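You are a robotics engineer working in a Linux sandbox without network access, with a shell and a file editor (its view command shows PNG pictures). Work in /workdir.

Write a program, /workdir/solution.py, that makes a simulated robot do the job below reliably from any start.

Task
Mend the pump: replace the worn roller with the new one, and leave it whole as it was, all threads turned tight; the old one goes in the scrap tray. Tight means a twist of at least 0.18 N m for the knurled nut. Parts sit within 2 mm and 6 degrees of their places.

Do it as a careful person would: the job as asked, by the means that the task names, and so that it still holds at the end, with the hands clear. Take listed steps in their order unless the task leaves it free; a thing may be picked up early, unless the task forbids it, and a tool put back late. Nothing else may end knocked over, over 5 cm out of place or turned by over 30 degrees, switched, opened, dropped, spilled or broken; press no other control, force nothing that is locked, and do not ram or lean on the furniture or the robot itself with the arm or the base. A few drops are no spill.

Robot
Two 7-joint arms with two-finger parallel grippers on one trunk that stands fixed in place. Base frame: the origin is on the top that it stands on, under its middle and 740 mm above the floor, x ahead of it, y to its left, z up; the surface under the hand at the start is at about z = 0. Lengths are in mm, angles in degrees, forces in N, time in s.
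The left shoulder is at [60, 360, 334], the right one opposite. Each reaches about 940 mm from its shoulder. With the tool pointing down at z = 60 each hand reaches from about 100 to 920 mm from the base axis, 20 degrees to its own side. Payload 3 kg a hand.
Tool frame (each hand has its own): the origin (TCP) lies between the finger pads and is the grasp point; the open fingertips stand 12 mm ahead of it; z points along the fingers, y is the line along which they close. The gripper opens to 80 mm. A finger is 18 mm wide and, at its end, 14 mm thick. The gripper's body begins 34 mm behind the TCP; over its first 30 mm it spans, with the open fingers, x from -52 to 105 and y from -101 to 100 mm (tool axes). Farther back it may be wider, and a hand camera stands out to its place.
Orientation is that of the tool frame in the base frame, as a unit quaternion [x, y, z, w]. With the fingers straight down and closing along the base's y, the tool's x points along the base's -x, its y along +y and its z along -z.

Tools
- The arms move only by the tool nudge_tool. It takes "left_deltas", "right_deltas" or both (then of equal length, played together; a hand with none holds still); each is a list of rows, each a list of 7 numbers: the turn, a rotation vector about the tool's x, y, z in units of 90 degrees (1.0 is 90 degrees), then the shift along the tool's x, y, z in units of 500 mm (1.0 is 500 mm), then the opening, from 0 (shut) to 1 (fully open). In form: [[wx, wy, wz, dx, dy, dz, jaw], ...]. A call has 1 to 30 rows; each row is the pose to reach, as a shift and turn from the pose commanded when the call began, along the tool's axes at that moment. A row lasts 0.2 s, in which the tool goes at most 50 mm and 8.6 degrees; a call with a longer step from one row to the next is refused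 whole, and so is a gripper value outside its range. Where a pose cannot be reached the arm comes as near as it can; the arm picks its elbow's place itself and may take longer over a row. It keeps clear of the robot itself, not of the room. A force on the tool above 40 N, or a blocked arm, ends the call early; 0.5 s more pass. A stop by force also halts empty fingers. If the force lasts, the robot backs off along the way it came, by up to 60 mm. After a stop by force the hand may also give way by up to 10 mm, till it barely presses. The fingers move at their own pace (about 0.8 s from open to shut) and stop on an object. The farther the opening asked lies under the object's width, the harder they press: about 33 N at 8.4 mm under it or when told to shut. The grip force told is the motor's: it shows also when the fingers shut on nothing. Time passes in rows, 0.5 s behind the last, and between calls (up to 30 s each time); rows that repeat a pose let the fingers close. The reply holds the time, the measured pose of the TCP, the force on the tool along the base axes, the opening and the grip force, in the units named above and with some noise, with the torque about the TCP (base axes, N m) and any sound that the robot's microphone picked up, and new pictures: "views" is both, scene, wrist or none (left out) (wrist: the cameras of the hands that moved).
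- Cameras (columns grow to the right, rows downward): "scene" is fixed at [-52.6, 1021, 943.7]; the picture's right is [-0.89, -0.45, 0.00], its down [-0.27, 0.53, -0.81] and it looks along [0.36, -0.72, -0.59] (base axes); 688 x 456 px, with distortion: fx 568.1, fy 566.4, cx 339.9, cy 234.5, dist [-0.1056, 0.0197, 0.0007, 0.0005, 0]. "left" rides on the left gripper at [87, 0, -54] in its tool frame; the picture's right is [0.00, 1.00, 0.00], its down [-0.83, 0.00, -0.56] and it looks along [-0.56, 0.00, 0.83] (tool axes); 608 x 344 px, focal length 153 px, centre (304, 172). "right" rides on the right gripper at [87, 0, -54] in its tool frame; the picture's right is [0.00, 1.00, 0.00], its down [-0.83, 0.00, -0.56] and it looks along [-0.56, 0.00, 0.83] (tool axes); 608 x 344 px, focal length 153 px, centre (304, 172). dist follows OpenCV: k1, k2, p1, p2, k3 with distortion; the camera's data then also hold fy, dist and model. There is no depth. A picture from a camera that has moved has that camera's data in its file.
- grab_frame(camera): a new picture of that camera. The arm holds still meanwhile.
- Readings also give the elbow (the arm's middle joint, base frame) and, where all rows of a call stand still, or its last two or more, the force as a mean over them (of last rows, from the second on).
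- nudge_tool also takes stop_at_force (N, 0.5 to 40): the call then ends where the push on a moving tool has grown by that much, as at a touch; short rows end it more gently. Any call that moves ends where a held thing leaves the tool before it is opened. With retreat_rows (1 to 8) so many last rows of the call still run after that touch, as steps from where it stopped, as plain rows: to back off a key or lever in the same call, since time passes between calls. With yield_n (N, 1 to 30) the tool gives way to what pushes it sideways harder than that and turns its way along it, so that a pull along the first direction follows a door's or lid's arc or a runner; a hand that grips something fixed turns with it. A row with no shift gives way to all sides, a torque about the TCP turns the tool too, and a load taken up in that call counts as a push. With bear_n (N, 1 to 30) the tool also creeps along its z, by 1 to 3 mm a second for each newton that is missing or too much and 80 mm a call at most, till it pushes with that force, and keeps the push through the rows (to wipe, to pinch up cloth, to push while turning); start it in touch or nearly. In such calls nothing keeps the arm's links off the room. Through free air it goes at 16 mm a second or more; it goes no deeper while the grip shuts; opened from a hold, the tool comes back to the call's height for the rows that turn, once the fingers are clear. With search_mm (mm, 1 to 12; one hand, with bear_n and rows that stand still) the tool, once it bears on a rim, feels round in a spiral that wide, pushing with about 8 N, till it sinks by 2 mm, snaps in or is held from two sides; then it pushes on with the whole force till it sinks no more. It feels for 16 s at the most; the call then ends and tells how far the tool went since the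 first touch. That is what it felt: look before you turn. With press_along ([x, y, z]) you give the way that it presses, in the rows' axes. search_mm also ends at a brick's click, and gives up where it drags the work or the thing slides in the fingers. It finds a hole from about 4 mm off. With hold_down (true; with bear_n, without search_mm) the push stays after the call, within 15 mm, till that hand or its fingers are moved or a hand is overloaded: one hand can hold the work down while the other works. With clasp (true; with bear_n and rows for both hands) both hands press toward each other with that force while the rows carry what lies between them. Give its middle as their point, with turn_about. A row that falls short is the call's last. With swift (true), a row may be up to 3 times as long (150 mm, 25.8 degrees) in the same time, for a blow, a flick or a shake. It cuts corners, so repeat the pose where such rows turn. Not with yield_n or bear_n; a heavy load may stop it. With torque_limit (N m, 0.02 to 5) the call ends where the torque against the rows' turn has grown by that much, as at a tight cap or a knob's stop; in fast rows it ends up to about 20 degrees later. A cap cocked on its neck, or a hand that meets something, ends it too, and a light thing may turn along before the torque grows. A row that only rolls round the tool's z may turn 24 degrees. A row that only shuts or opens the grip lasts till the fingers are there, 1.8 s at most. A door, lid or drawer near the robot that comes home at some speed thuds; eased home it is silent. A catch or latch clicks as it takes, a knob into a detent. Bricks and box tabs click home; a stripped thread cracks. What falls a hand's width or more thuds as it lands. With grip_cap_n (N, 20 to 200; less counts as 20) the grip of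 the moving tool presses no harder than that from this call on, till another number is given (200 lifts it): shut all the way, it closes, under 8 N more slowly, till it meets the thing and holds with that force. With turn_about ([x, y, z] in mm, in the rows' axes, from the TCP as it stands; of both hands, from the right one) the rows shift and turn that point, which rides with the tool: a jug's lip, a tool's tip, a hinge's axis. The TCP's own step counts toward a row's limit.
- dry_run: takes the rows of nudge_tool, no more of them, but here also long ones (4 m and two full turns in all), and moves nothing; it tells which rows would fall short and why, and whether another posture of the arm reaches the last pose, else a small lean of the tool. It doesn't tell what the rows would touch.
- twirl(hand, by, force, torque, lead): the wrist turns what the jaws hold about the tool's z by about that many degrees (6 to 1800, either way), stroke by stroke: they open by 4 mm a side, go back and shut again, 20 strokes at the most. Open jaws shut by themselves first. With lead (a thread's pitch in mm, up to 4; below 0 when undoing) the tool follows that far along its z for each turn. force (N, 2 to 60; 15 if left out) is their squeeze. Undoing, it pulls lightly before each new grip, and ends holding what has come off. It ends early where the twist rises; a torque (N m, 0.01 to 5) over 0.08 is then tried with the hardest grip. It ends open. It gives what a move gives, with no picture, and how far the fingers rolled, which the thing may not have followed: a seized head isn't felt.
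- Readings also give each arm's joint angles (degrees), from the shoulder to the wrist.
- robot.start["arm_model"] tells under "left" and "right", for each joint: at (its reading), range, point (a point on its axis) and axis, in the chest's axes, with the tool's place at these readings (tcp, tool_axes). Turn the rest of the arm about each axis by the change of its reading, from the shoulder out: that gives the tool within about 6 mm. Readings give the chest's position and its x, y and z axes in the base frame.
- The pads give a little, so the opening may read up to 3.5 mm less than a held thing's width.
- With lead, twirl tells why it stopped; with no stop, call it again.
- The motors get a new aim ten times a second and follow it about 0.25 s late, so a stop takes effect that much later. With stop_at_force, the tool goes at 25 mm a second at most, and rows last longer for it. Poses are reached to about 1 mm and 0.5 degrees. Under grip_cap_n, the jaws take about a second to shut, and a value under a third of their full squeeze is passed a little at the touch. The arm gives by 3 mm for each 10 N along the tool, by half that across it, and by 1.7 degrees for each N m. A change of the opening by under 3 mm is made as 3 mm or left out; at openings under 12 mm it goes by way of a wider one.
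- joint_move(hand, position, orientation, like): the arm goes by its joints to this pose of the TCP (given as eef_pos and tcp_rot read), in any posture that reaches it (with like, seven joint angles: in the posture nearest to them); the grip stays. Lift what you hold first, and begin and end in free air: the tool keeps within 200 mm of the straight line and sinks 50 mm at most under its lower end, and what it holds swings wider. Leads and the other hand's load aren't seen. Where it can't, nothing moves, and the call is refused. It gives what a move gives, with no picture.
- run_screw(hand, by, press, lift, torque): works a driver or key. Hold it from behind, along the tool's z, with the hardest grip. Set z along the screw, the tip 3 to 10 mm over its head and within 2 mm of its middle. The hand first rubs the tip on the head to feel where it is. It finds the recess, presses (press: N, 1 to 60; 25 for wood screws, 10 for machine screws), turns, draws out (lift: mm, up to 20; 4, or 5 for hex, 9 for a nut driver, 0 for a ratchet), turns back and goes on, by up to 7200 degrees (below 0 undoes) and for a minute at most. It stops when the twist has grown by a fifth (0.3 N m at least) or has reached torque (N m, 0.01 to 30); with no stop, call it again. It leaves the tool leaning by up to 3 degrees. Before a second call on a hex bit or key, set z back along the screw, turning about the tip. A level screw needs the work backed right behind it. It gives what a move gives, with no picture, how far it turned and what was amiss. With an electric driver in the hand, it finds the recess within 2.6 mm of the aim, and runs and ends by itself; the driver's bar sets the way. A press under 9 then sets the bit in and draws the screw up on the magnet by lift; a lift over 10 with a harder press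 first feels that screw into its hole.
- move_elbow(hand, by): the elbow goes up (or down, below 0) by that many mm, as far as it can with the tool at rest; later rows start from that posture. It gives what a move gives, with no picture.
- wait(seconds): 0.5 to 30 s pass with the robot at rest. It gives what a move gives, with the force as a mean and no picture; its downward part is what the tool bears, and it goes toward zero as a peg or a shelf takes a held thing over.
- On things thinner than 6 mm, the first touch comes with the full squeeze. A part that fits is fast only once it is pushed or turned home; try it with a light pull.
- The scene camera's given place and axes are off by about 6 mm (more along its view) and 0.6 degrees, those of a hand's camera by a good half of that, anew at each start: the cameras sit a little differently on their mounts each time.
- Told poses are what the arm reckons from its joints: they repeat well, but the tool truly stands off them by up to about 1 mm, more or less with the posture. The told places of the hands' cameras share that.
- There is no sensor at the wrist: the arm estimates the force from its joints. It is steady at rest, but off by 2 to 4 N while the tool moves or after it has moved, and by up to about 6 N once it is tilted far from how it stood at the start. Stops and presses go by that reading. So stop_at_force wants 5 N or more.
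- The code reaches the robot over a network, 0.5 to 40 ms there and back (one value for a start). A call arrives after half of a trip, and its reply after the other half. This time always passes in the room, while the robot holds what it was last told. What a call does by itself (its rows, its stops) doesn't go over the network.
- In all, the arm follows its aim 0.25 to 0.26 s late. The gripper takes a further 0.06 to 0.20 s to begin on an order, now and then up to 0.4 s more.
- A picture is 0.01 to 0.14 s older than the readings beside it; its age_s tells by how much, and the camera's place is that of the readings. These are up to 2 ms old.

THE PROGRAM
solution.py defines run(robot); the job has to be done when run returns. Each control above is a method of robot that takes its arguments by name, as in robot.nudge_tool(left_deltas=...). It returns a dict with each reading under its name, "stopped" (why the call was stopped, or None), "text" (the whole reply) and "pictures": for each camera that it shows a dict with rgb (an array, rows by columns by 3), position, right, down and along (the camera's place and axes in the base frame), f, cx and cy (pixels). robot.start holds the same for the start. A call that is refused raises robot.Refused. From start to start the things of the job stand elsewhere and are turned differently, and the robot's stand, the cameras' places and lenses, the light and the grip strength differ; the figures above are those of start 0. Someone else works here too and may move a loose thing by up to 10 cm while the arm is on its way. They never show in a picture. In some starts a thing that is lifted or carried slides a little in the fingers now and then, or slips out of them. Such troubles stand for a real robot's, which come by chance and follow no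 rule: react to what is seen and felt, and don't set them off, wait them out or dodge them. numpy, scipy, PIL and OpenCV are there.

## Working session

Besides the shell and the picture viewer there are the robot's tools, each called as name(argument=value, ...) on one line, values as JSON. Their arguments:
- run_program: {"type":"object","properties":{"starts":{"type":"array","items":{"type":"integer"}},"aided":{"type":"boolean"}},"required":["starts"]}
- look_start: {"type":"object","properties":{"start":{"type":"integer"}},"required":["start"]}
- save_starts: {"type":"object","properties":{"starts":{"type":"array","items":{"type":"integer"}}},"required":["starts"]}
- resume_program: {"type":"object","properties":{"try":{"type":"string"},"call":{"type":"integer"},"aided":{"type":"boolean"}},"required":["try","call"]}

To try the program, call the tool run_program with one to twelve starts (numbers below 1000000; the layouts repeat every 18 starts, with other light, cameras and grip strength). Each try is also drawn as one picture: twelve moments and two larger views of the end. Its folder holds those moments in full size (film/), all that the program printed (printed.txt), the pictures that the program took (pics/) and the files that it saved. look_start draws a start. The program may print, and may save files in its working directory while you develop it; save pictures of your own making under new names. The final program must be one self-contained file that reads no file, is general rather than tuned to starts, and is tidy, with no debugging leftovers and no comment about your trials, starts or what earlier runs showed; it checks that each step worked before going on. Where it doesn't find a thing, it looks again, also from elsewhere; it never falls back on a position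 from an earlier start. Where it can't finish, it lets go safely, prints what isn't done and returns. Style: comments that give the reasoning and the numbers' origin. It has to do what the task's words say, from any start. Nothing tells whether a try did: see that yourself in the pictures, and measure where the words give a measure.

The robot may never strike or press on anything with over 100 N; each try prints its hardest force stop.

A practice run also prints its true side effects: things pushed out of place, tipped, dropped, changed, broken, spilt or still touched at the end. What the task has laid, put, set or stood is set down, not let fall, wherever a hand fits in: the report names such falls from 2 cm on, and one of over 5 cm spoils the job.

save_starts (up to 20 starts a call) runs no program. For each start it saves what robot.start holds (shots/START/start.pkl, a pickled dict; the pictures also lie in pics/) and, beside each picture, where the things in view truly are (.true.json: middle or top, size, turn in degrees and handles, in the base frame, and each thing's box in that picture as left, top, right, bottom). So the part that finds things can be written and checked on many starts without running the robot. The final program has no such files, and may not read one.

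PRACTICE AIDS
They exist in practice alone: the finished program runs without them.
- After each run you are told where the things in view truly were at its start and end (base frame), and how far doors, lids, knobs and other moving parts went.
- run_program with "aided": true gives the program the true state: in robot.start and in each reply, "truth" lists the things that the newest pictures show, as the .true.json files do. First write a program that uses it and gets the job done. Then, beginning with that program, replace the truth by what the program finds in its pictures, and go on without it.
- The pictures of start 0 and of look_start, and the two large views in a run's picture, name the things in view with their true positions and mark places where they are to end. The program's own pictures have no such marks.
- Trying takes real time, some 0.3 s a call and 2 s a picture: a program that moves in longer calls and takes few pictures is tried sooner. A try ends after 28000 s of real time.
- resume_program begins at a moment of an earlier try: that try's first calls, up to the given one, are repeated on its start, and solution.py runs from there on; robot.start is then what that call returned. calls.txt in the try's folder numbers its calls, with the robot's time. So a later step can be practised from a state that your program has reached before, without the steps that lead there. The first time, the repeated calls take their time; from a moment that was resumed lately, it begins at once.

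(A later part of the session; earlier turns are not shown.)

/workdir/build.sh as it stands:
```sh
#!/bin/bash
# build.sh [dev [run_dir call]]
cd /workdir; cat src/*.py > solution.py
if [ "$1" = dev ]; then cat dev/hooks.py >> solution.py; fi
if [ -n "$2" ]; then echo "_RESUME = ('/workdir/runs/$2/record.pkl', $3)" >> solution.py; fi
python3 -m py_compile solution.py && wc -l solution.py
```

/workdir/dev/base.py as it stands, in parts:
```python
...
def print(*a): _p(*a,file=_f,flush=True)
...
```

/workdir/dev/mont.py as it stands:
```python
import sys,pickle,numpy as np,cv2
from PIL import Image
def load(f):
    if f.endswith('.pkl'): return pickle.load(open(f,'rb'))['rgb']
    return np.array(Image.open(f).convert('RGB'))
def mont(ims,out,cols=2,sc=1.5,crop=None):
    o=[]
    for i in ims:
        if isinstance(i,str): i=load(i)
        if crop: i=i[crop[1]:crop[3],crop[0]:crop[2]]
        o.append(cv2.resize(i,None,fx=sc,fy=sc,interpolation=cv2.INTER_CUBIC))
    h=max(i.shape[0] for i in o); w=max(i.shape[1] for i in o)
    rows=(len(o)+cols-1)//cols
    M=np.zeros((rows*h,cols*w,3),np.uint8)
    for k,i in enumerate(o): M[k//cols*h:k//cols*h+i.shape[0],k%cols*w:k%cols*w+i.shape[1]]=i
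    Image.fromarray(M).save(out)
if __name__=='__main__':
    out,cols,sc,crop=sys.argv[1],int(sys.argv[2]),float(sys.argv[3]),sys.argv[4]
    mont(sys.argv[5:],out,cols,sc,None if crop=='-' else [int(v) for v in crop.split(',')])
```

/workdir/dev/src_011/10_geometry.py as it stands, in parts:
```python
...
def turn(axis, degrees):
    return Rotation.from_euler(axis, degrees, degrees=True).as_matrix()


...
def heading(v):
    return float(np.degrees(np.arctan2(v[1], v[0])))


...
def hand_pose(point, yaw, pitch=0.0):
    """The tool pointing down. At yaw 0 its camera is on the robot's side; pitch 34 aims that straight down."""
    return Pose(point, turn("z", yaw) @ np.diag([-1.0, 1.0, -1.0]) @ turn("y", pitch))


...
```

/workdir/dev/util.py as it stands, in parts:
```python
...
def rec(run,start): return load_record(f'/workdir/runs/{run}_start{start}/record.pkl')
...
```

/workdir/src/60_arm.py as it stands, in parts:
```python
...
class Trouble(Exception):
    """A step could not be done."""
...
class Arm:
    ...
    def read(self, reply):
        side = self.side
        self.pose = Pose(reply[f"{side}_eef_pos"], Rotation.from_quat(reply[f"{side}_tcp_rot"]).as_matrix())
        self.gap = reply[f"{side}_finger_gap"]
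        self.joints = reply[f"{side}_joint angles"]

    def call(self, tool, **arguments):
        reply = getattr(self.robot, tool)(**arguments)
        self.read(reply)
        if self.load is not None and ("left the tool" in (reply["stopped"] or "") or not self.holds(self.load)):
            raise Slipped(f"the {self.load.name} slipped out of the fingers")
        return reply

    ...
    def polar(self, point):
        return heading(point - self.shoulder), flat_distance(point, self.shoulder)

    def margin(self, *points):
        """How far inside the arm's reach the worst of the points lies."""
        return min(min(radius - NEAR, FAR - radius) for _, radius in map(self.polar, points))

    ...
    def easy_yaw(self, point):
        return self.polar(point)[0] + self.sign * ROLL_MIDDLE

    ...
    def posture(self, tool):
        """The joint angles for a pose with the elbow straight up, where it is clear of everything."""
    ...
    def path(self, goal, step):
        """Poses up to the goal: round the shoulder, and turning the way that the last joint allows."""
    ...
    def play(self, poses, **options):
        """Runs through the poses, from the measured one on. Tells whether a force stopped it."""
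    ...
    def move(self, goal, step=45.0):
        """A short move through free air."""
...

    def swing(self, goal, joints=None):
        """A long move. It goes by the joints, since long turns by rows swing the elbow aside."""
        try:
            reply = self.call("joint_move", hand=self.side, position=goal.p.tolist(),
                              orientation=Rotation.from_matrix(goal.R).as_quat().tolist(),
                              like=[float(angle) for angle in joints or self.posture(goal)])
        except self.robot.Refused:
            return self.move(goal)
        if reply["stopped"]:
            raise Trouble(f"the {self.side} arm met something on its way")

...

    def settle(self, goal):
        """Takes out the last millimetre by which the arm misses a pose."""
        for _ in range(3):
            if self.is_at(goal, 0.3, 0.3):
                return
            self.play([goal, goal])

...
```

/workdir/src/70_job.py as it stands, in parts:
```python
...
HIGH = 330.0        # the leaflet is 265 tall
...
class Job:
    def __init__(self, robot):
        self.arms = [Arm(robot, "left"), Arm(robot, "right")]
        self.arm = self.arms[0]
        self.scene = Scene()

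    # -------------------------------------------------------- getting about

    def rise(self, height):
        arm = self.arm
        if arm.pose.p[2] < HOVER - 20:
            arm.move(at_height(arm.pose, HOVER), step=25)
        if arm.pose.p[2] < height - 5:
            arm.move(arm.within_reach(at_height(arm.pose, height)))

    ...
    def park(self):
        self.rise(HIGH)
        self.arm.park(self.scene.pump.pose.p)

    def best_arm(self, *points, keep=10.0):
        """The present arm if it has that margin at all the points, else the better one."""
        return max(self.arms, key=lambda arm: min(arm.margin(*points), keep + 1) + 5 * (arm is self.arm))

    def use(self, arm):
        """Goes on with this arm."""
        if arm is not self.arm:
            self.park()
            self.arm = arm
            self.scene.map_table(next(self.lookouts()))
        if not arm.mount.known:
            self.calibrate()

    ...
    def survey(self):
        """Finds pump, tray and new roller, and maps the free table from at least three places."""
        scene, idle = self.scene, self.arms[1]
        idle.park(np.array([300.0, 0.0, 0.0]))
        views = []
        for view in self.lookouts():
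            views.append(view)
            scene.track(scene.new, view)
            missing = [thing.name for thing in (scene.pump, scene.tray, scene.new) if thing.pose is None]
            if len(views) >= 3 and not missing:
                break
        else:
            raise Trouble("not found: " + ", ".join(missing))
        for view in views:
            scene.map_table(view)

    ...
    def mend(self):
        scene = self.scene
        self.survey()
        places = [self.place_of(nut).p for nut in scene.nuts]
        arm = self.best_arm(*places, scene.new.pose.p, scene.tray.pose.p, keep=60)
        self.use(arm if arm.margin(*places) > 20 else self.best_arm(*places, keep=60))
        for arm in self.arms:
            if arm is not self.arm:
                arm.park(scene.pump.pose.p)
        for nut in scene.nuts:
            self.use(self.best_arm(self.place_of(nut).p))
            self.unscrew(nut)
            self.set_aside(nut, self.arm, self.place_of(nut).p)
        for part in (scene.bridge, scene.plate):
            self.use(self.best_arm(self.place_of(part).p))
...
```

```bash
cd /workdir; dev/lg 013 37 0 60 260 | grep -v "= follow\|= search"; dev/lg 013 50 0 5 500; cat runs/013_start50/calls.txt | head -5
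```

```text
 0 0.0 survey
 1 5.4 . joint r 0 [59.3 -771. 752.9] y-44.9 t0.2 F [0.9 -0.9 0.3] Tz -0.07 g 80.0/0 q [-110 20 51 0 -45] 
 2 8.1 . joint l 0 [419.6 199.3 329.8] y0.2 t33.8 F [-1.1 0. -0.3] Tz -0.11 g 80.0/0 q [37 -18 124 9 18] 
 4 12.4 . joint l 0 [419.6 -130.1 329.7] y-0.0 t34.1 F [-1.9 -0.1 -0.5] Tz -0.19 g 80.0/0 q [31 18 83 17 47] 
 6 14.6 . joint l 0 [330. 40.3 330.1] y0.1 t33.7 F [-1.8 -1.8 0.5] Tz -0.36 g 80.0/0 q [68 -27 126 18 37] 
 7 14.6 use right
 7 14.6 park
 8 21.7 . joint l 0 [59.6 770.9 753.2] y45.0 t0.1 F [-1.2 0.5 0.3] Tz -0.04 g 80.0/0 q [-64 -26 50 0 -45] 
 9 21.7 REFUSED joint_move [420.0, -200.0, 330.0] it found no way there; nothing moved
 10 26.7 . r 22 [422.2 -198.7 332.3] y-0.1 t33.8 F [1.9 -1.6 1.6] Tz 0.00 g 80.0/0 q [76 121 31 -8] 
 11 26.7 calibrate
 12 33.2 . joint r 0 [254.8 199.8 261.4] y-154.1 t0.1 F [0.2 -1.4 1. ] Tz 0.03 g 80.0/0 q [68 3 114 -1 -135] 
 14 34.9 . r 5 [269.8 220.6 168.2] y-154.8 t0.2 F [-0.4 -0.3 1.3] Tz 0.03 g 80.0/0 q [1 112 0 -135] 
 16 36.1 . r 3 [269.5 221. 216. ] y-154.7 t0.2 F [0. -0.9 1.3] Tz -0.07 g 80.0/0 q [2 110 -1 -135] 
 17 38.3 . joint r 0 [269.7 220.6 215.4] y-214.9 t0.2 F [-0.3 -1.3 -0.1] Tz 0.03 g 80.0/0 q [69 2 111 0 -75] 
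 18 39.4 . r 3 [269.7 220.8 169.4] y-214.8 t0.6 F [0. -0.7 0.6] Tz -0.07 g 80.0/0 q [2 112 -2 -74] 
 20 40.7 . r 3 [270.3 220.9 215.6] y-214.8 t0.6 F [0.2 -1.5 0.9] Tz -0.09 g 80.0/0 q [2 111 -2 -74] 
 21 42.8 . joint r 0 [267.2 218.8 215.1] y85.3 t0.1 F [0.3 -1.6 0.4] Tz 0.00 g 80.0/0 q [71 -1 111 0 -15] 
 22 43.9 . r 3 [267.3 218.1 170.2] y85.5 t0.1 F [-0.2 -1.1 1.1] Tz 0.04 g 80.0/0 q [0 113 0 -15] 
 24 45.0 . r 2 [268.2 219. 215.2] y85.5 t0.3 F [-1.1 0.2 1.5] Tz 0.02 g 80.0/0 q [0 111 0 -15] 
 25 47.1 . joint r 0 [262.2 209.9 215.3] y25.5 t0.3 F [0.3 -0.1 0.8] Tz 0.04 g 80.0/0 q [72 -1 114 1 44] 
 26 48.2 . r 3 [261.6 210.4 169.4] y25.5 t0.6 F [-0.4 -1. 1.9] Tz 0.10 g 80.0/0 q [1 115 -2 46] 
 27 48.2 = calibrate right [-0.21, 1.64, 1.48, 0.04, -0.47, 0.06] [273.9 240.5 -0.4 y-72.4 t0.1] 0.88
 28 52.2 . joint l 0 [59.8 770.3 753.3] y45.0 t0.1 F [-1.7 1.2 0.6] Tz -0.06 g 80.0/0 q [-64 -26 50 0 -45] 
 28 52.2 use right
 28 52.2 unscrew knurled nut 1
 28 52.2 grip_nut knurled nut 1 1
 29 53.6 . r 2 [261.7 210.3 169.5] y25.7 t0.5 F [-0.3 -0.9 1.8] Tz 0.11 g 42.0/0 q [1 115 -2 46] 
 29 53.6 approach pump [254.0 303.1 133.8 y-141.3 t0.0]
 30 54.7 . r 3 [261.6 210.4 214.9] y25.7 t0.5 F [-0.3 -0.9 -1.2] Tz 0.02 g 42.0/0 q [2 114 -1 46] 
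 31 55.8 . joint r 0 [212. 158.9 215.4] y38.8 t0.1 F [0.4 0.9 0.1] Tz -0.11 g 42.0/0 q [74 -1 128 0 35] 
 32 56.8 . r 7 [218.6 182. 209.6] y38.7 t0.1 F [-0.4 -1.6 0.4] Tz 0.03 g 42.0/0 q [-1 123 0 35] right SHORT (row 2: the arm would meet the other arm; short by 27.0 mm and 0.0 degrees)
 33 57.6 . move_ r 0 by=300 [218.6 181.8 209.6] y38.7 t0.2 F [-0.6 -1.4 0.4] Tz 0.03 g 42.0/0 q [-1 123 0 35] 
 34 58.3 . r 6 [218.6 181.8 209.6] y38.7 t0.2 F [-0.6 -1.5 0.3] Tz 0.03 g 42.0/0 q [-1 123 0 35] right SHORT (row 1: the arm would meet the other arm; short by 26.0 mm and 0.0 degrees)
 35 59.1 . move_ r 0 by=300 [218.6 181.8 209.5] y38.7 t0.2 F [-0.6 -1.4 0.3] Tz 0.02 g 42.0/0 q [-1 123 0 35] 
 36 59.9 . r 6 [218.6 181.8 209.6] y38.7 t0.2 F [-0.6 -1.5 0.5] Tz 0.03 g 42.0/0 q [-1 123 0 35] right SHORT (row 1: the arm would meet the other arm; short by 26.0 mm and 0.0 degrees)
 37 60.7 . move_ r 0 by=300 [218.6 181.8 209.6] y38.7 t0.2 F [-0.4 -1.6 0.3] Tz 0.03 g 42.0/0 q [-1 123 0 35] 
 37 60.7 !! Trouble the right arm does not reach [254. 303. 180.]
 37 60.7 END cpu 6
 0 0.0 survey
 1 3.2 . joint r 0 [442.1 -331.6 656.9] y54.8 t19.2 F [1.2 -5.8 8.9] Tz -0.26 g 79.9/0 q [-34 28 76 11 -56] the right wrist leant on something, up to 164 N | hardest press of base, trunk or arm so far: 111 N | stopped: the arm was blocked; the commanded pose is now the measured one
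 1 3.2 !! Trouble the right arm met something on its way
 1 3.2 END cpu 0
1 3.2 s joint_move
```

```bash
cd /workdir; ls runs/013_start50/film runs/013_start37/film; python3 - <<'EOF'
import sys; sys.path.insert(0,'dev')
from util import *
r=rec('013',50)
print(r[0][2]['text'][:900]); print(r[1][1]); print(r[1][2]['text'])
EOF
```

```text
runs/013_start37/film:
00_0s.png
01_5s.png
02_12s.png
03_12s.png
04_22s.png
05_33s.png
06_38s.png
07_44s.png
08_52s.png
09_52s.png
10_58s.png
11_61s.png

runs/013_start50/film:
00_0s.png
01_0s.png
02_0s.png
03_0s.png
04_0s.png
05_0s.png
06_3s.png
07_3s.png
08_3s.png
09_3s.png
10_3s.png
11_3s.png
time_s: 0.0
left_eef_pos: [414.5, 528.7, 415.6]
left_tcp_rot: [0.0, 1.0, 0.0, 0.0]
left_ft_force: [0.0, 0.0, 0.0]
left_torque: [0.01, -0.01, 0.0]
left_finger_gap: 79.9
left_grasp_force: 0.0
left_joint angles: [-22.9, -30.2, -2.1, 136.0, -1.1, 74.1, -24.4]
left_elbow: [-22.0, 329.1, 649.1]
right_eef_pos: [528.3, 87.9, 352.1]
right_tcp_rot: [-0.001, 1.0, 0.001, 0.0]
right_ft_force: [0.0, 0.0, 0.1]
right_torque: [0.01, 0.02, 0.01]
right_finger_gap: 79.9
right_grasp_force: 0.1
right_joint angles: [39.9, 16.9, 4.4, 93.1, -1.3, 70.0, 44.5]
right_elbow: [186.8, -245.9, 612.1]
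chest position: [0.1, 0.1, 334.1]
chest axes: [[1.0, 0.0004, 0.0], [-0.0004, 1.0, 0.0], [0.0, 0.0, 1.0]]
{'hand': 'right', 'position': [60.0, -771.0, 753.0], 'orientation': [0.3826834323650898, 0.9238795325112867, 0.0, 0.0], 'like': [-123.6900675259798, 0.0, 33.6900675259798, 50.0, 0.0, 130.0, -45.0]}
time_s: 3.2
left_eef_pos: [414.3, 527.9, 416.4]
left_tcp_rot: [0.0, 1.0, 0.0, 0.0]
left_ft_force: [0.9, -2.4, 0.3]
left_torque: [0.34, 0.17, -0.17]
left_finger_gap: 79.9
left_grasp_force: 0.0
left_joint angles: [-22.9, -30.2, -2.0, 136.0, -1.1, 74.1, -24.4]
left_elbow: [-22.0, 329.1, 649.1]
right_eef_pos: [442.1, -331.6, 656.9]
right_tcp_rot: [-0.46, 0.872, 0.122, -0.114]
right_ft_force: [1.2, -5.8, 8.9]
right_torque: [0.31, -0.18, -0.26]
right_finger_gap: 79.9
right_grasp_force: 0.1
right_joint angles: [-33.6, -8.9, 28.3, 75.5, 11.2, 130.8, -55.8]
right_elbow: [99.9, -340.0, 656.9]
the right wrist leant on something, up to 164 N
chest position: [-0.3, -0.0, 334.1]
chest axes: [[1.0, -0.0001, 0.0012], [0.0001, 1.0, 0.0004], [-0.0012, -0.0004, 1.0]]
hardest press of base, trunk or arm so far: 111 N
stops so far: 1
stopped (right hand): the arm was blocked; the commanded pose is now the measured one
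```

View /workdir/runs/013_start50/film.png

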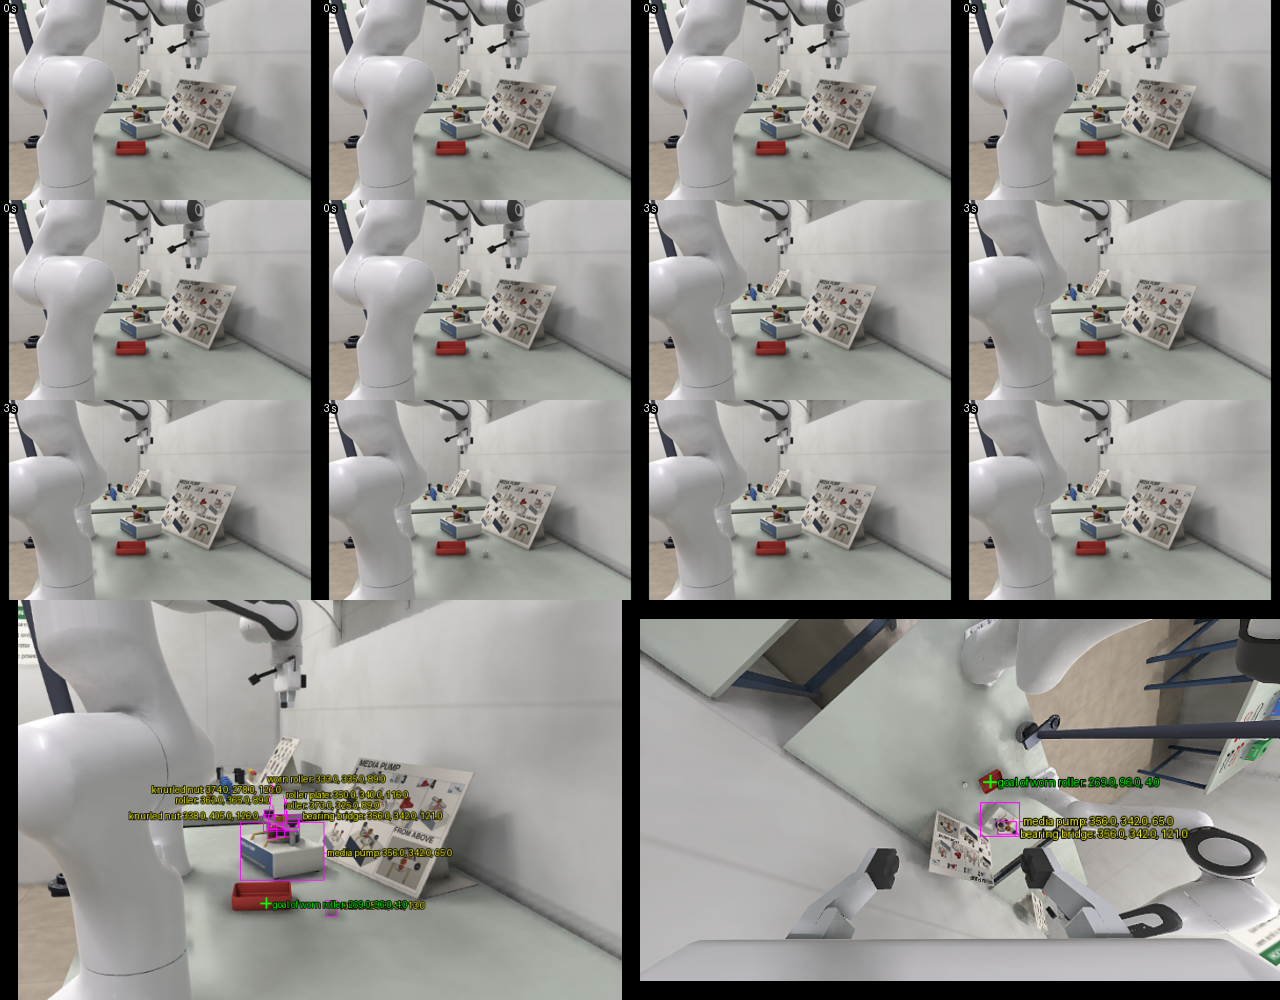

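```bash
cd /workdir; cat dev/mont.py | head -20; python3 - <<'EOF'
import cv2,glob,numpy as np
ims=[cv2.resize(cv2.imread(glob.glob(f'shots/{s}/pics/*scene.png')[0]),(344,228)) for s in range(18)]
for i,im in enumerate(ims): cv2.putText(im,str(i),(5,20),0,.7,(0,0,255),2)
ims+= [np.zeros_like(ims[0])]*2
cv2.imwrite('pics/rooms.png',np.vstack([np.hstack(ims[i:i+5]) for i in range(0,20,5)]))
EOF
```

```text
import sys,pickle,numpy as np,cv2
from PIL import Image
def load(f):
    if f.endswith('.pkl'): return pickle.load(open(f,'rb'))['rgb']
    return np.array(Image.open(f).convert('RGB'))
def mont(ims,out,cols=2,sc=1.5,crop=None):
    o=[]
    for i in ims:
        if isinstance(i,str): i=load(i)
        if crop: i=i[crop[1]:crop[3],crop[0]:crop[2]]
        o.append(cv2.resize(i,None,fx=sc,fy=sc,interpolation=cv2.INTER_CUBIC))
    h=max(i.shape[0] for i in o); w=max(i.shape[1] for i in o)
    rows=(len(o)+cols-1)//cols
    M=np.zeros((rows*h,cols*w,3),np.uint8)
    for k,i in enumerate(o): M[k//cols*h:k//cols*h+i.shape[0],k%cols*w:k%cols*w+i.shape[1]]=i
    Image.fromarray(M).save(out)
if __name__=='__main__':
    out,cols,sc,crop=sys.argv[1],int(sys.argv[2]),float(sys.argv[3]),sys.argv[4]
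    mont(sys.argv[5:],out,cols,sc,None if crop=='-' else [int(v) for v in crop.split(',')])
```

View /workdir/pics/rooms.png

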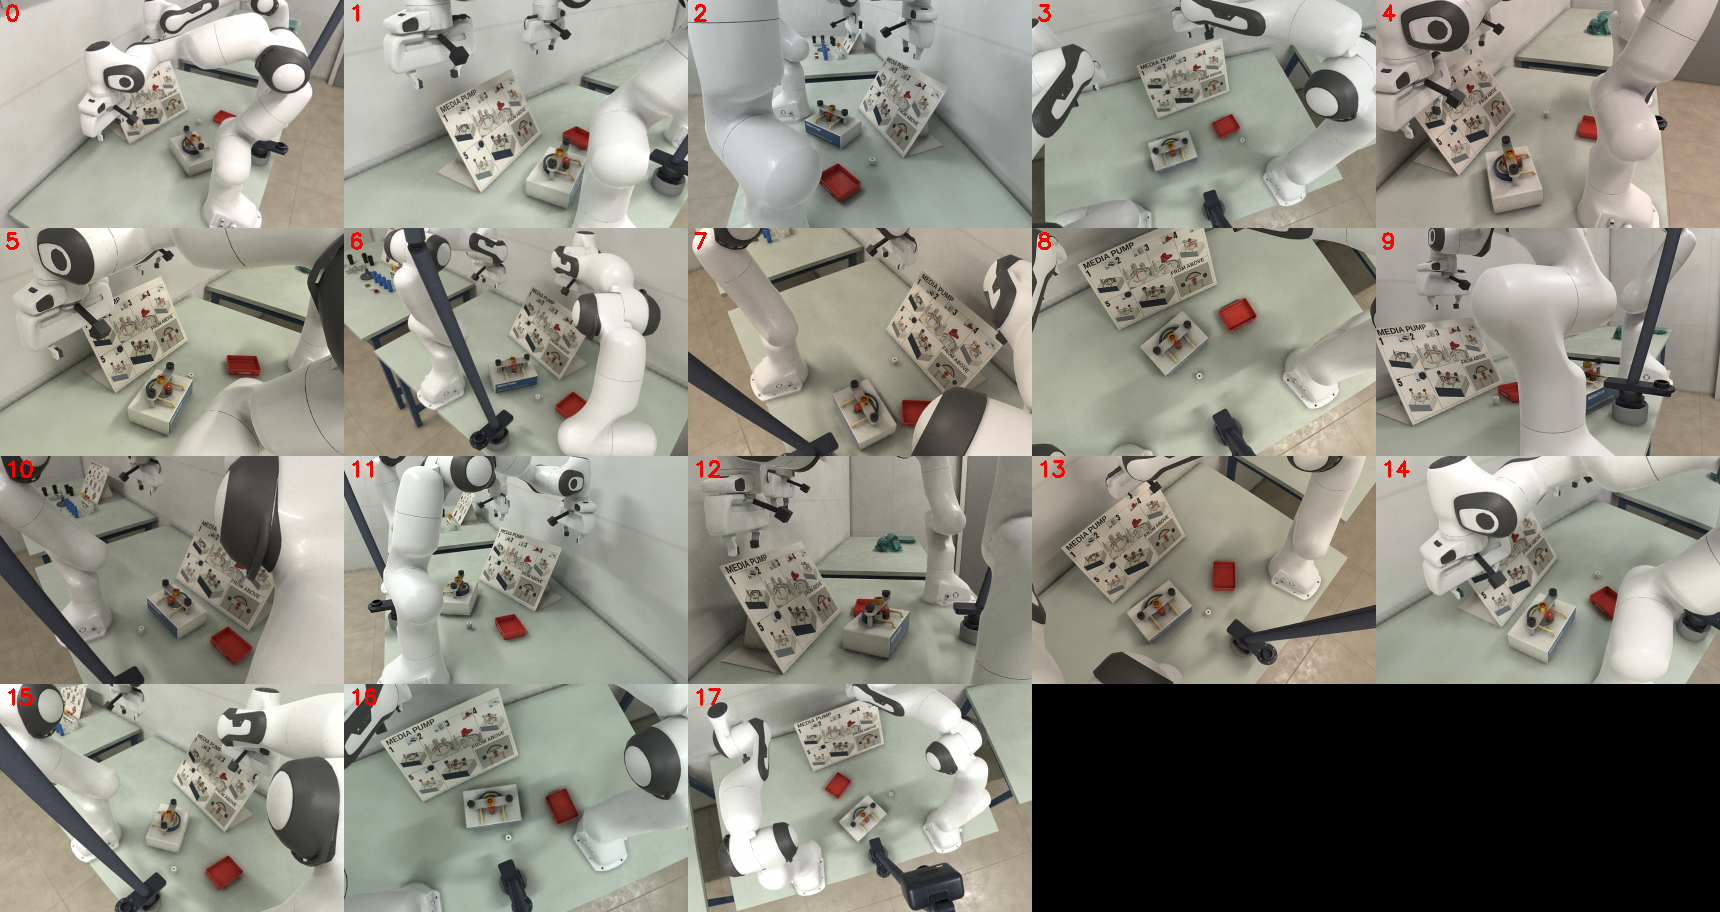

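View /workdir/runs/013_start50/film/11_3s.png

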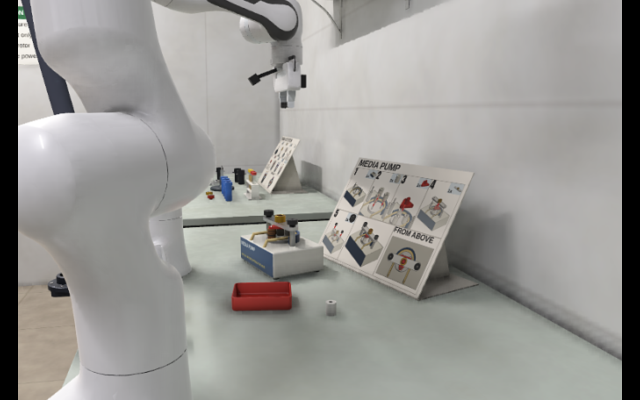

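```bash
cd /workdir
python3 - <<'EOF'
p='/workdir/src/60_arm.py'; s=open(p).read()
a=s.index("    def swing(self"); b=s.index("    def settle(self")
s=s[:a]+'''    def swing(self, goal):
        """A long move. It goes by the joints, since long turns by rows swing the elbow aside."""
        try:
            reply = self.call("joint_move", hand=self.side, position=goal.p.tolist(),
                              orientation=Rotation.from_matrix(goal.R).as_quat().tolist(),
                              like=[float(angle) for angle in self.posture(goal)])
        except self.robot.Refused:
            return self.move(goal)
        if reply["stopped"]:
            raise Trouble(f"the {self.side} arm met something on its way")

    def circle(self, azimuth):
        """Goes round the shoulder to an azimuth: over the leaflet, and well under the shelf on the wall."""
        point = self.shoulder + turn("z", azimuth) @ (480, 0, 380)
        self.move(hand_pose(point, self.easy_yaw(point)))

    def park(self, work):
        """Turns the shoulder's narrow back to the work, which leaves the other arm the most room."""
        self.circle(self.sign * np.clip(self.sign * heading(self.shoulder - work) % 360, 90, 150))

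'''+s[b:]
open(p,'w').write(s)
p='/workdir/src/70_job.py'; s=open(p).read()
s=s.replace('''        self.rise(HIGH)
        self.arm.park(self.scene.pump.pose.p)
''','''        arm = self.arm
        self.rise(HIGH)
        point = arm.shoulder + (480, 0, HIGH)
        arm.swing(hand_pose(point, arm.easy_yaw(point)))
        arm.park(self.scene.pump.pose.p)
''').replace('''            self.arm = arm
            self.scene.map_table''','''            self.arm = arm
            arm.circle(0)
            self.scene.map_table''').replace('''        idle.park(np.array([300.0, 0.0, 0.0]))''','''        idle.circle(75 * idle.sign)''')
open(p,'w').write(s)
EOF
./build.sh dev
```

```text
1502 solution.py
```

run_program(starts=[37,50], aided=true)

```text
start 37: the program ran to its end; ended at 66 s after 38 calls; force stops 0; side effects: none; picture: runs/014_start37/film.png
truly, at the start (base frame, mm): media pump middle [274.0, 240.0, 65.0], turned -72.0 degrees; roller middle [292.0, 224.0, 89.0], turned -72.0 degrees; roller middle [279.0, 264.0, 89.0], turned -72.0 degrees; roller middle [238.0, -125.0, 13.0], turned -54.0 degrees; roller plate middle [268.0, 239.0, 116.0], turned -72.0 degrees; bearing bridge middle [274.0, 240.0, 121.0], turned -72.0 degrees; knurled nut middle [254.0, 303.0, 126.0], turned -72.0 degrees; knurled nut middle [294.0, 178.0, 126.0], turned -72.0 degrees; worn roller middle [251.0, 233.0, 89.0], turned -72.0 degrees; scrap tray top [366.0, -33.0, 4.0], turned -6.0 degrees; leaflet middle [557.0, 266.0, 133.0], turned -77.0 degrees; scrap tray middle [366.0, -33.0, 15.0], turned -6.0 degrees
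truly, at the end (base frame, mm): media pump middle [274.0, 240.0, 65.0], turned -72.0 degrees; roller middle [292.0, 224.0, 89.0], turned -72.0 degrees; roller middle [238.0, -125.0, 13.0], turned -54.0 degrees; roller plate middle [268.0, 239.0, 116.0], turned -72.0 degrees; bearing bridge middle [274.0, 240.0, 121.0], turned -72.0 degrees; knurled nut middle [254.0, 303.0, 126.0], turned -72.0 degrees; knurled nut middle [294.0, 178.0, 126.0], turned -72.0 degrees; worn roller middle [251.0, 233.0, 89.0], turned -72.0 degrees; scrap tray top [366.0, -33.0, 4.0], turned -6.0 degrees; scrap tray middle [366.0, -33.0, 15.0], turned -6.0 degrees; leaflet middle [557.0, 266.0, 133.0], turned -77.0 degrees
Not done: the right arm does not reach [254. 303. 180.]

start 50: the program ran to its end; ended at 85 s after 56 calls; force stops 0; side effects: none; picture: runs/014_start50/film.png
truly, at the start (base frame, mm): media pump middle [356.0, 342.0, 65.0], turned -74.0 degrees; roller middle [373.0, 325.0, 89.0], turned -74.0 degrees; roller middle [362.0, 365.0, 89.0], turned -74.0 degrees; roller middle [389.0, 4.0, 13.0], turned 85.0 degrees; roller plate middle [350.0, 340.0, 116.0], turned -74.0 degrees; bearing bridge middle [356.0, 342.0, 121.0], turned -74.0 degrees; knurled nut middle [338.0, 405.0, 126.0], turned -74.0 degrees; knurled nut middle [374.0, 278.0, 126.0], turned -74.0 degrees; worn roller middle [333.0, 335.0, 89.0], turned -74.0 degrees; scrap tray top [269.0, 96.0, 4.0], turned 169.0 degrees; leaflet middle [620.0, 252.0, 133.0], turned -74.0 degrees; scrap tray middle [269.0, 96.0, 15.0], turned 169.0 degrees
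truly, at the end (base frame, mm): media pump middle [356.0, 342.0, 65.0], turned -74.0 degrees; roller middle [373.0, 325.0, 89.0], turned -74.0 degrees; roller middle [362.0, 365.0, 89.0], turned -74.0 degrees; roller middle [389.0, 4.0, 13.0], turned 85.0 degrees; roller plate middle [350.0, 340.0, 116.0], turned -74.0 degrees; bearing bridge middle [356.0, 342.0, 121.0], turned -74.0 degrees; knurled nut middle [338.0, 405.0, 126.0], turned -74.0 degrees; knurled nut middle [374.0, 278.0, 126.0], turned -74.0 degrees; worn roller middle [333.0, 335.0, 89.0], turned -74.0 degrees; scrap tray top [269.0, 96.0, 4.0], turned 169.0 degrees; leaflet middle [620.0, 252.0, 133.0], turned -74.0 degrees; scrap tray middle [269.0, 96.0, 15.0], turned 169.0 degrees
Not done: the right arm does not reach [335. 400. 215.]
```

```bash
cd /workdir; dev/lg 014 37 0 36 220 | grep -v "= follow\|= search" | sed -n '1,16p;30,50p'; echo; dev/lg 014 50 10 52 220 | grep -v "= follow\|= search"
```

```text
 0 0.0 survey
 1 6.4 . r 29 [182.8 -823.1 380.7] y-30.0 t0.1 F [0.8 -0.7 0.8] Tz 0.07 g 80.0/0 q [-51 126 -18 -30] 
 2 9.0 . joint l 0 [420.1 199.4 330. ] y0.0 t33.9 F [-0.6 -0.6 0.2] Tz -0.20 g 80.0/0 q [37 -18 124 9 18] 
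 4 13.4 . joint l 0 [419.8 -130.4 330.3] y-0.3 t34.0 F [-1.1 0.6 -1.2] Tz -0.06 g 80.0/0 q [31 18 83 17 47] 
 6 15.6 . joint l 0 [329.5 40.3 329.9] y0.1 t33.9 F [-0.2 -1.3 0.5] Tz -0.32 g 80.0/0 q [66 -26 126 19 36] 
 7 15.6 use right
 7 15.6 park
 8 18.5 . joint l 0 [540.2 360.1 330.1] y-45.0 t0.1 F [-1.8 0.6 0.1] Tz 0.00 g 80.0/0 q [0 0 132 0 -45] 
 9 25.0 . l 29 [-355.6 599.2 380.1] y-255.0 t0.4 F [-2.6 -0.4 1.3] Tz 0.00 g 80.0/0 q [-59 125 -27 -23] 
 10 28.5 . r 15 [541. -360.2 378.3] y44.9 t0.4 F [-0.8 -2. 0.3] Tz -0.12 g 80.0/0 q [-19 126 -5 -41] 
 11 30.6 . joint r 0 [420. -199.8 329.6] y-0.0 t34.1 F [2.1 -1.4 0.9] Tz -0.18 g 80.0/0 q [35 -16 124 9 18] 
 12 30.6 calibrate
 13 36.9 . joint r 0 [254.6 201.1 262.2] y-154.2 t0.2 F [0.1 -2.4 1.2] Tz 0.03 g 80.0/0 q [69 2 114 -1 -134] 
 15 42.0 . r 5 [269.9 220.5 169.7] y-154.8 t0.3 F [-1.1 -1.7 0.8] Tz -0.08 g 80.0/0 q [1 112 -1 -135] 
 17 43.3 . r 3 [269.9 220.9 214.9] y-154.8 t0.4 F [0.5 -0.6 -1.7] Tz -0.07 g 80.0/0 q [1 111 -1 -134] 
 18 45.4 . joint r 0 [270. 220.8 215. ] y-214.9 t0.2 F [-0.6 -0.3 -0.1] Tz -0.07 g 80.0/0 q [70 0 110 0 -75] 
 30 58.7 approach pump [253.5 303.0 134.5 y-141.3 t0.0]
 31 59.8 . r 3 [262.1 210. 214.8] y25.5 t0.3 F [-1. 0.4 0.5] Tz -0.18 g 42.0/0 q [0 114 0 44] 
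 32 61.0 . joint r 0 [210.9 158.5 215.3] y38.7 t0.3 F [-1. -0.5 -0.6] Tz 0.02 g 42.0/0 q [71 2 128 -1 36] 
 33 61.9 . r 7 [221.3 193.9 205.8] y38.6 t0.2 F [-0.4 -0.6 0.4] Tz 0.03 g 42.0/0 q [-2 120 1 34] right SHORT (row 2: the arm would meet the other arm; short by 14.0 mm and 0.0 degrees)
 34 62.7 . move_ r 0 by=300 [221.5 193.7 206.1] y38.6 t0.1 F [-0.4 -0.6 0.4] Tz 0.04 g 42.0/0 q [-2 120 1 34] 
 35 63.4 . r 5 [221.8 194.6 206.1] y38.6 t0.1 F [-0.7 -1.4 0.7] Tz 0.01 g 42.0/0 q [-2 120 1 34] right SHORT (row 1: the arm would meet the other arm; short by 29.0 mm and 0.0 degrees)
 36 64.3 . move_ r 0 by=300 [221.7 194.6 206.2] y38.6 t0.1 F [-0.7 -1.4 0.5] Tz 0.02 g 42.0/0 q [-2 120 1 34] 

 11 21.6 . l 5 [374.1 338.3 169.8] y41.2 t0.2 F [1.6 -0.1 1.5] Tz 0.00 g 79.9/0 q [1 171 1 44] 
 13 22.9 . l 3 [374.8 338. 215.1] y41.2 t0.3 F [1.2 0.2 0.2] Tz -0.07 g 79.9/0 q [1 168 1 44] 
 14 25.0 . joint l 0 [373.9 337.9 214.6] y-19.1 t0.1 F [0.7 0.2 0.1] Tz 0.08 g 79.9/0 q [4 0 169 0 -15] 
 15 26.1 . l 3 [373.8 338.8 171.5] y-18.9 t0.0 F [1.4 -0.3 0.4] Tz 0.10 g 79.9/0 q [-1 171 0 -15] 
 17 27.1 . l 2 [374.7 338.9 214.9] y-18.9 t0.1 F [0.5 -0.1 0.6] Tz -0.10 g 79.9/0 q [0 168 0 -15] 
 18 29.2 . joint l 0 [374.2 339.9 214.9] y-78.9 t0.1 F [0.8 -0.3 0.3] Tz 0.02 g 79.9/0 q [5 -1 169 -1 -75] 
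 19 30.3 . l 3 [374.4 340. 170.5] y-78.8 t0.1 F [1. 0.4 0.3] Tz -0.06 g 79.9/0 q [-1 171 -1 -75] 
 21 31.3 . l 2 [374.5 340. 216.1] y-78.8 t0.1 F [1.8 -0.1 -0.4] Tz -0.13 g 79.9/0 q [-2 168 -1 -74] 
 22 33.4 . joint l 0 [374.8 342.7 214.9] y-138.3 t0.1 F [1.2 -0.5 0.5] Tz 0.24 g 79.9/0 q [5 -3 168 -2 -134] 
 23 34.5 . l 3 [374.2 342. 170.6] y-138.2 t0.1 F [0.6 -1.4 0.1] Tz -0.04 g 79.9/0 q [-3 171 -2 -134] 
 24 34.5 = calibrate left [1.58, 0.97, 1.47, -0.07, 0.01, -0.37] [355.3 341.8 0.2 y-73.7 t0.2] 0.87
 25 37.4 . r 9 [-126.6 -802.2 380.3] y-68.0 t0.2 F [-0.1 -2. 2.7] Tz 0.16 g 79.9/0 q [-58 126 -26 -25] 
 25 37.4 use right
 25 37.4 park
 26 38.9 . l 5 [373.7 342.3 330.3] y-138.2 t0.1 F [0.9 -0.1 -0.1] Tz -0.11 g 79.9/0 q [-2 158 -2 -134] 
 27 41.7 . joint l 0 [540.1 360.1 330.3] y-45.0 t0.2 F [1.9 -0.1 0.3] Tz 0.08 g 79.9/0 q [-1 0 132 0 -45] 
 28 48.1 . l 29 [-355.8 598.6 379.5] y-255.0 t0.5 F [1. 0.1 0. ] Tz 0.06 g 79.9/0 q [-60 125 -26 -24] 
 29 54.0 . r 23 [538.1 -357.8 381.3] y45.2 t0.1 F [-0.6 0.5 0.9] Tz 0.00 g 79.9/0 q [-12 127 -3 -42] 
 30 56.1 . joint r 0 [419.9 -200.3 330.2] y0.1 t34.1 F [-0.2 -0.3 1. ] Tz -0.31 g 79.9/0 q [35 -16 124 9 17] 
 31 56.1 calibrate
 32 60.5 . joint r 0 [353.1 347. 259.2] y-157.4 t0.3 F [0.4 -1. 2.2] Tz 0.06 g 79.9/0 q [65 4 59 -2 -134] 
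 34 62.0 . r 4 [354.9 343.4 170.7] y-158.0 t0.3 F [-0.3 -0.3 1.1] Tz 0.05 g 79.9/0 q [4 67 -4 -133] 
 36 63.1 . r 2 [354.2 343.4 215.4] y-158.0 t0.3 F [0.2 -0.7 0.4] Tz 0.04 g 79.9/0 q [5 66 -4 -133] 
 37 65.2 . joint r 0 [354.3 341.7 215.9] y-217.8 t0.2 F [0.1 -1.1 1.4] Tz 0.03 g 79.9/0 q [67 0 66 0 -75] 
 38 66.3 . r 3 [355.4 342.8 169.4] y-217.7 t0.1 F [0.1 -0.8 0.4] Tz 0.04 g 79.9/0 q [1 67 -1 -75] 
 40 67.5 . r 3 [355.8 342.5 215.3] y-217.7 t0.1 F [0.5 -0.7 1. ] Tz 0.08 g 79.9/0 q [1 65 -1 -75] 
 41 69.6 . joint r 0 [354.7 342.7 214.9] y82.1 t0.2 F [-0.1 -0.5 0.3] Tz -0.04 g 79.9/0 q [67 0 65 0 -15] 
 42 70.7 . r 3 [354.6 342.6 170.2] y82.1 t0.1 F [0. -0.5 1.8] Tz 0.05 g 79.9/0 q [0 67 0 -15] 
 44 71.7 . r 2 [355.1 342.8 215.6] y82.1 t0.1 F [-0.2 -0.5 0.7] Tz -0.01 g 79.9/0 q [0 65 0 -15] 
 45 73.8 . joint r 0 [355.9 342.6 215.1] y22.3 t0.2 F [-0.5 0.1 1. ] Tz 0.06 g 79.9/0 q [68 -1 65 0 45] 
 46 74.9 . r 3 [355.7 342.7 169.5] y22.3 t0.2 F [-0.1 -0.7 1.9] Tz 0.21 g 79.9/0 q [-1 67 0 45] 
 47 74.9 = calibrate right [-0.01, -0.24, -0.18, 0.03, 0.06, -0.05] [355.3 342.5 -0.1 y-73.9 t0.1] 0.86
 47 74.9 unscrew knurled nut 1
 47 74.9 grip_nut knurled nut 1 1
 48 76.8 . r 2 [355.7 342.7 169.7] y22.3 t0.4 F [0.8 -0.2 0.9] Tz 0.16 g 41.9/0 q [0 67 1 44] 
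 48 76.8 approach pump [337.1 405.8 134.0 y-159.9 t12.8]
 49 78.0 . r 3 [355.8 343.3 214.4] y22.3 t0.4 F [0.2 -0.4 1.6] Tz -0.01 g 41.9/0 q [0 65 1 45] 
 50 78.0 REFUSED joint_move [335.4347179667745, 400.34742783623176, 215.0] it found no way there; nothing moved
 51 80.8 . r 3 [342.1 380.7 215.6] y20.6 t8.7 F [0.5 -0.5 1.3] Tz -0.03 g 41.9/0 q [75 56 -76 72] right SHORT (row 2: the arm would meet the other arm; short by 20.0 mm and 4.0 degrees)
 52 81.6 . move_ r 0 by=300 [342.1 380.6 215.6] y20.6 t8.8 F [0.7 -0.5 1.1] Tz -0.03 g 41.9/0 q [75 56 -76 72] 
```

```bash
cd /workdir; python3 - <<'EOF'
p='/workdir/src/60_arm.py'; s=open(p).read()
a=s.index("    def circle(self"); b=s.index("    def settle(self")
s=s[:a]+'''    def circle(self, azimuth):
        """Goes round the shoulder to an azimuth: over the leaflet, and well under the shelf on the wall."""
        start = self.polar(self.pose.p)[0]
        for angle in np.linspace(start, azimuth, int(abs(azimuth - start) / 60) + 2)[1:]:
            point = self.shoulder + turn("z", angle) @ (460, 0, 380)
            self.swing(hand_pose(point, self.easy_yaw(point)))

    def park(self, work):
        """Turns the shoulder's narrow back to the work, which leaves the other arm the most room."""
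        self.circle(self.sign * np.clip(self.sign * heading(self.shoulder - work) % 360, 90, 155))

'''+s[b:]
open(p,'w').write(s)
p='/workdir/src/70_job.py'; s=open(p).read()
s=s.replace('''        arm = self.arm
        self.rise(HIGH)
        point = arm.shoulder + (480, 0, HIGH)
        arm.swing(hand_pose(point, arm.easy_yaw(point)))
        arm.park(self.scene.pump.pose.p)
''','''        self.rise(HIGH)
        self.arm.park(self.scene.pump.pose.p)
''')
s=s.replace('''        arm = self.best_arm(*places, scene.new.pose.p, scene.tray.pose.p, keep=60)
        self.use(arm if arm.margin(*places) > 20 else self.best_arm(*places, keep=60))
''','''        arm = self.best_arm(*places, scene.new.pose.p, scene.tray.pose.p, keep=60)
        self.use(arm if arm.margin(*places) > 20 else self.best_arm(scene.pump.pose.p, keep=200))
''')
open(p,'w').write(s)
EOF
./build.sh dev
```

```text
1501 solution.py
```

run_program(starts=[37,50], aided=true)

```text
start 37: the program ran to its end; ended at 1124 s after 712 calls; force stops 1, the hardest at 40 N; side effects: none; picture: runs/015_start37/film.png
truly, at the start (base frame, mm): media pump middle [274.0, 240.0, 65.0], turned -72.0 degrees; roller middle [292.0, 224.0, 89.0], turned -72.0 degrees; roller middle [279.0, 264.0, 89.0], turned -72.0 degrees; roller middle [238.0, -125.0, 13.0], turned -54.0 degrees; roller plate middle [268.0, 239.0, 116.0], turned -72.0 degrees; bearing bridge middle [274.0, 240.0, 121.0], turned -72.0 degrees; knurled nut middle [254.0, 303.0, 126.0], turned -72.0 degrees; knurled nut middle [294.0, 178.0, 126.0], turned -72.0 degrees; worn roller middle [251.0, 233.0, 89.0], turned -72.0 degrees; scrap tray top [366.0, -33.0, 4.0], turned -6.0 degrees; leaflet middle [557.0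, 266.0, 133.0], turned -77.0 degrees; scrap tray middle [366.0, -33.0, 15.0], turned -6.0 degrees
truly, at the end (base frame, mm): media pump middle [273.0, 238.0, 65.0], turned -72.0 degrees; roller middle [250.0, 231.0, 89.0], turned 115.0 degrees; roller plate middle [267.0, 236.0, 116.0], turned -72.0 degrees; bearing bridge middle [273.0, 238.0, 121.0], turned -71.0 degrees; knurled nut middle [252.0, 301.0, 126.0], turned -93.0 degrees; knurled nut middle [294.0, 176.0, 126.0], turned -155.0 degrees; worn roller middle [366.0, -35.0, 17.0], turned -153.0 degrees; scrap tray top [366.0, -33.0, 4.0], turned -6.0 degrees

start 50: the program ran to its end; ended at 1157 s after 679 calls; force stops 0; side effects: none; picture: runs/015_start50/film.png
truly, at the start (base frame, mm): media pump middle [356.0, 342.0, 65.0], turned -74.0 degrees; roller middle [373.0, 325.0, 89.0], turned -74.0 degrees; roller middle [362.0, 365.0, 89.0], turned -74.0 degrees; roller middle [389.0, 4.0, 13.0], turned 85.0 degrees; roller plate middle [350.0, 340.0, 116.0], turned -74.0 degrees; bearing bridge middle [356.0, 342.0, 121.0], turned -74.0 degrees; knurled nut middle [338.0, 405.0, 126.0], turned -74.0 degrees; knurled nut middle [374.0, 278.0, 126.0], turned -74.0 degrees; worn roller middle [333.0, 335.0, 89.0], turned -74.0 degrees; scrap tray top [269.0, 96.0, 4.0], turned 169.0 degrees; leaflet middle [620.0, 252.0, 133.0], turned -74.0 degrees; scrap tray middle [269.0, 96.0, 15.0], turned 169.0 degrees
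truly, at the end (base frame, mm): media pump middle [353.0, 341.0, 65.0], turned -73.0 degrees; roller middle [371.0, 325.0, 89.0], turned -72.0 degrees; roller middle [359.0, 364.0, 89.0], turned -73.0 degrees; roller middle [331.0, 334.0, 89.0], turned -168.0 degrees; roller plate middle [348.0, 340.0, 116.0], turned -73.0 degrees; bearing bridge middle [353.0, 342.0, 121.0], turned -73.0 degrees; knurled nut middle [334.0, 404.0, 126.0], turned -24.0 degrees; knurled nut middle [373.0, 278.0, 126.0], turned -163.0 degrees; worn roller middle [269.0, 93.0, 17.0], turned -174.0 degrees; scrap tray top [269.0, 96.0, 4.0], turned 169.0 degrees
```

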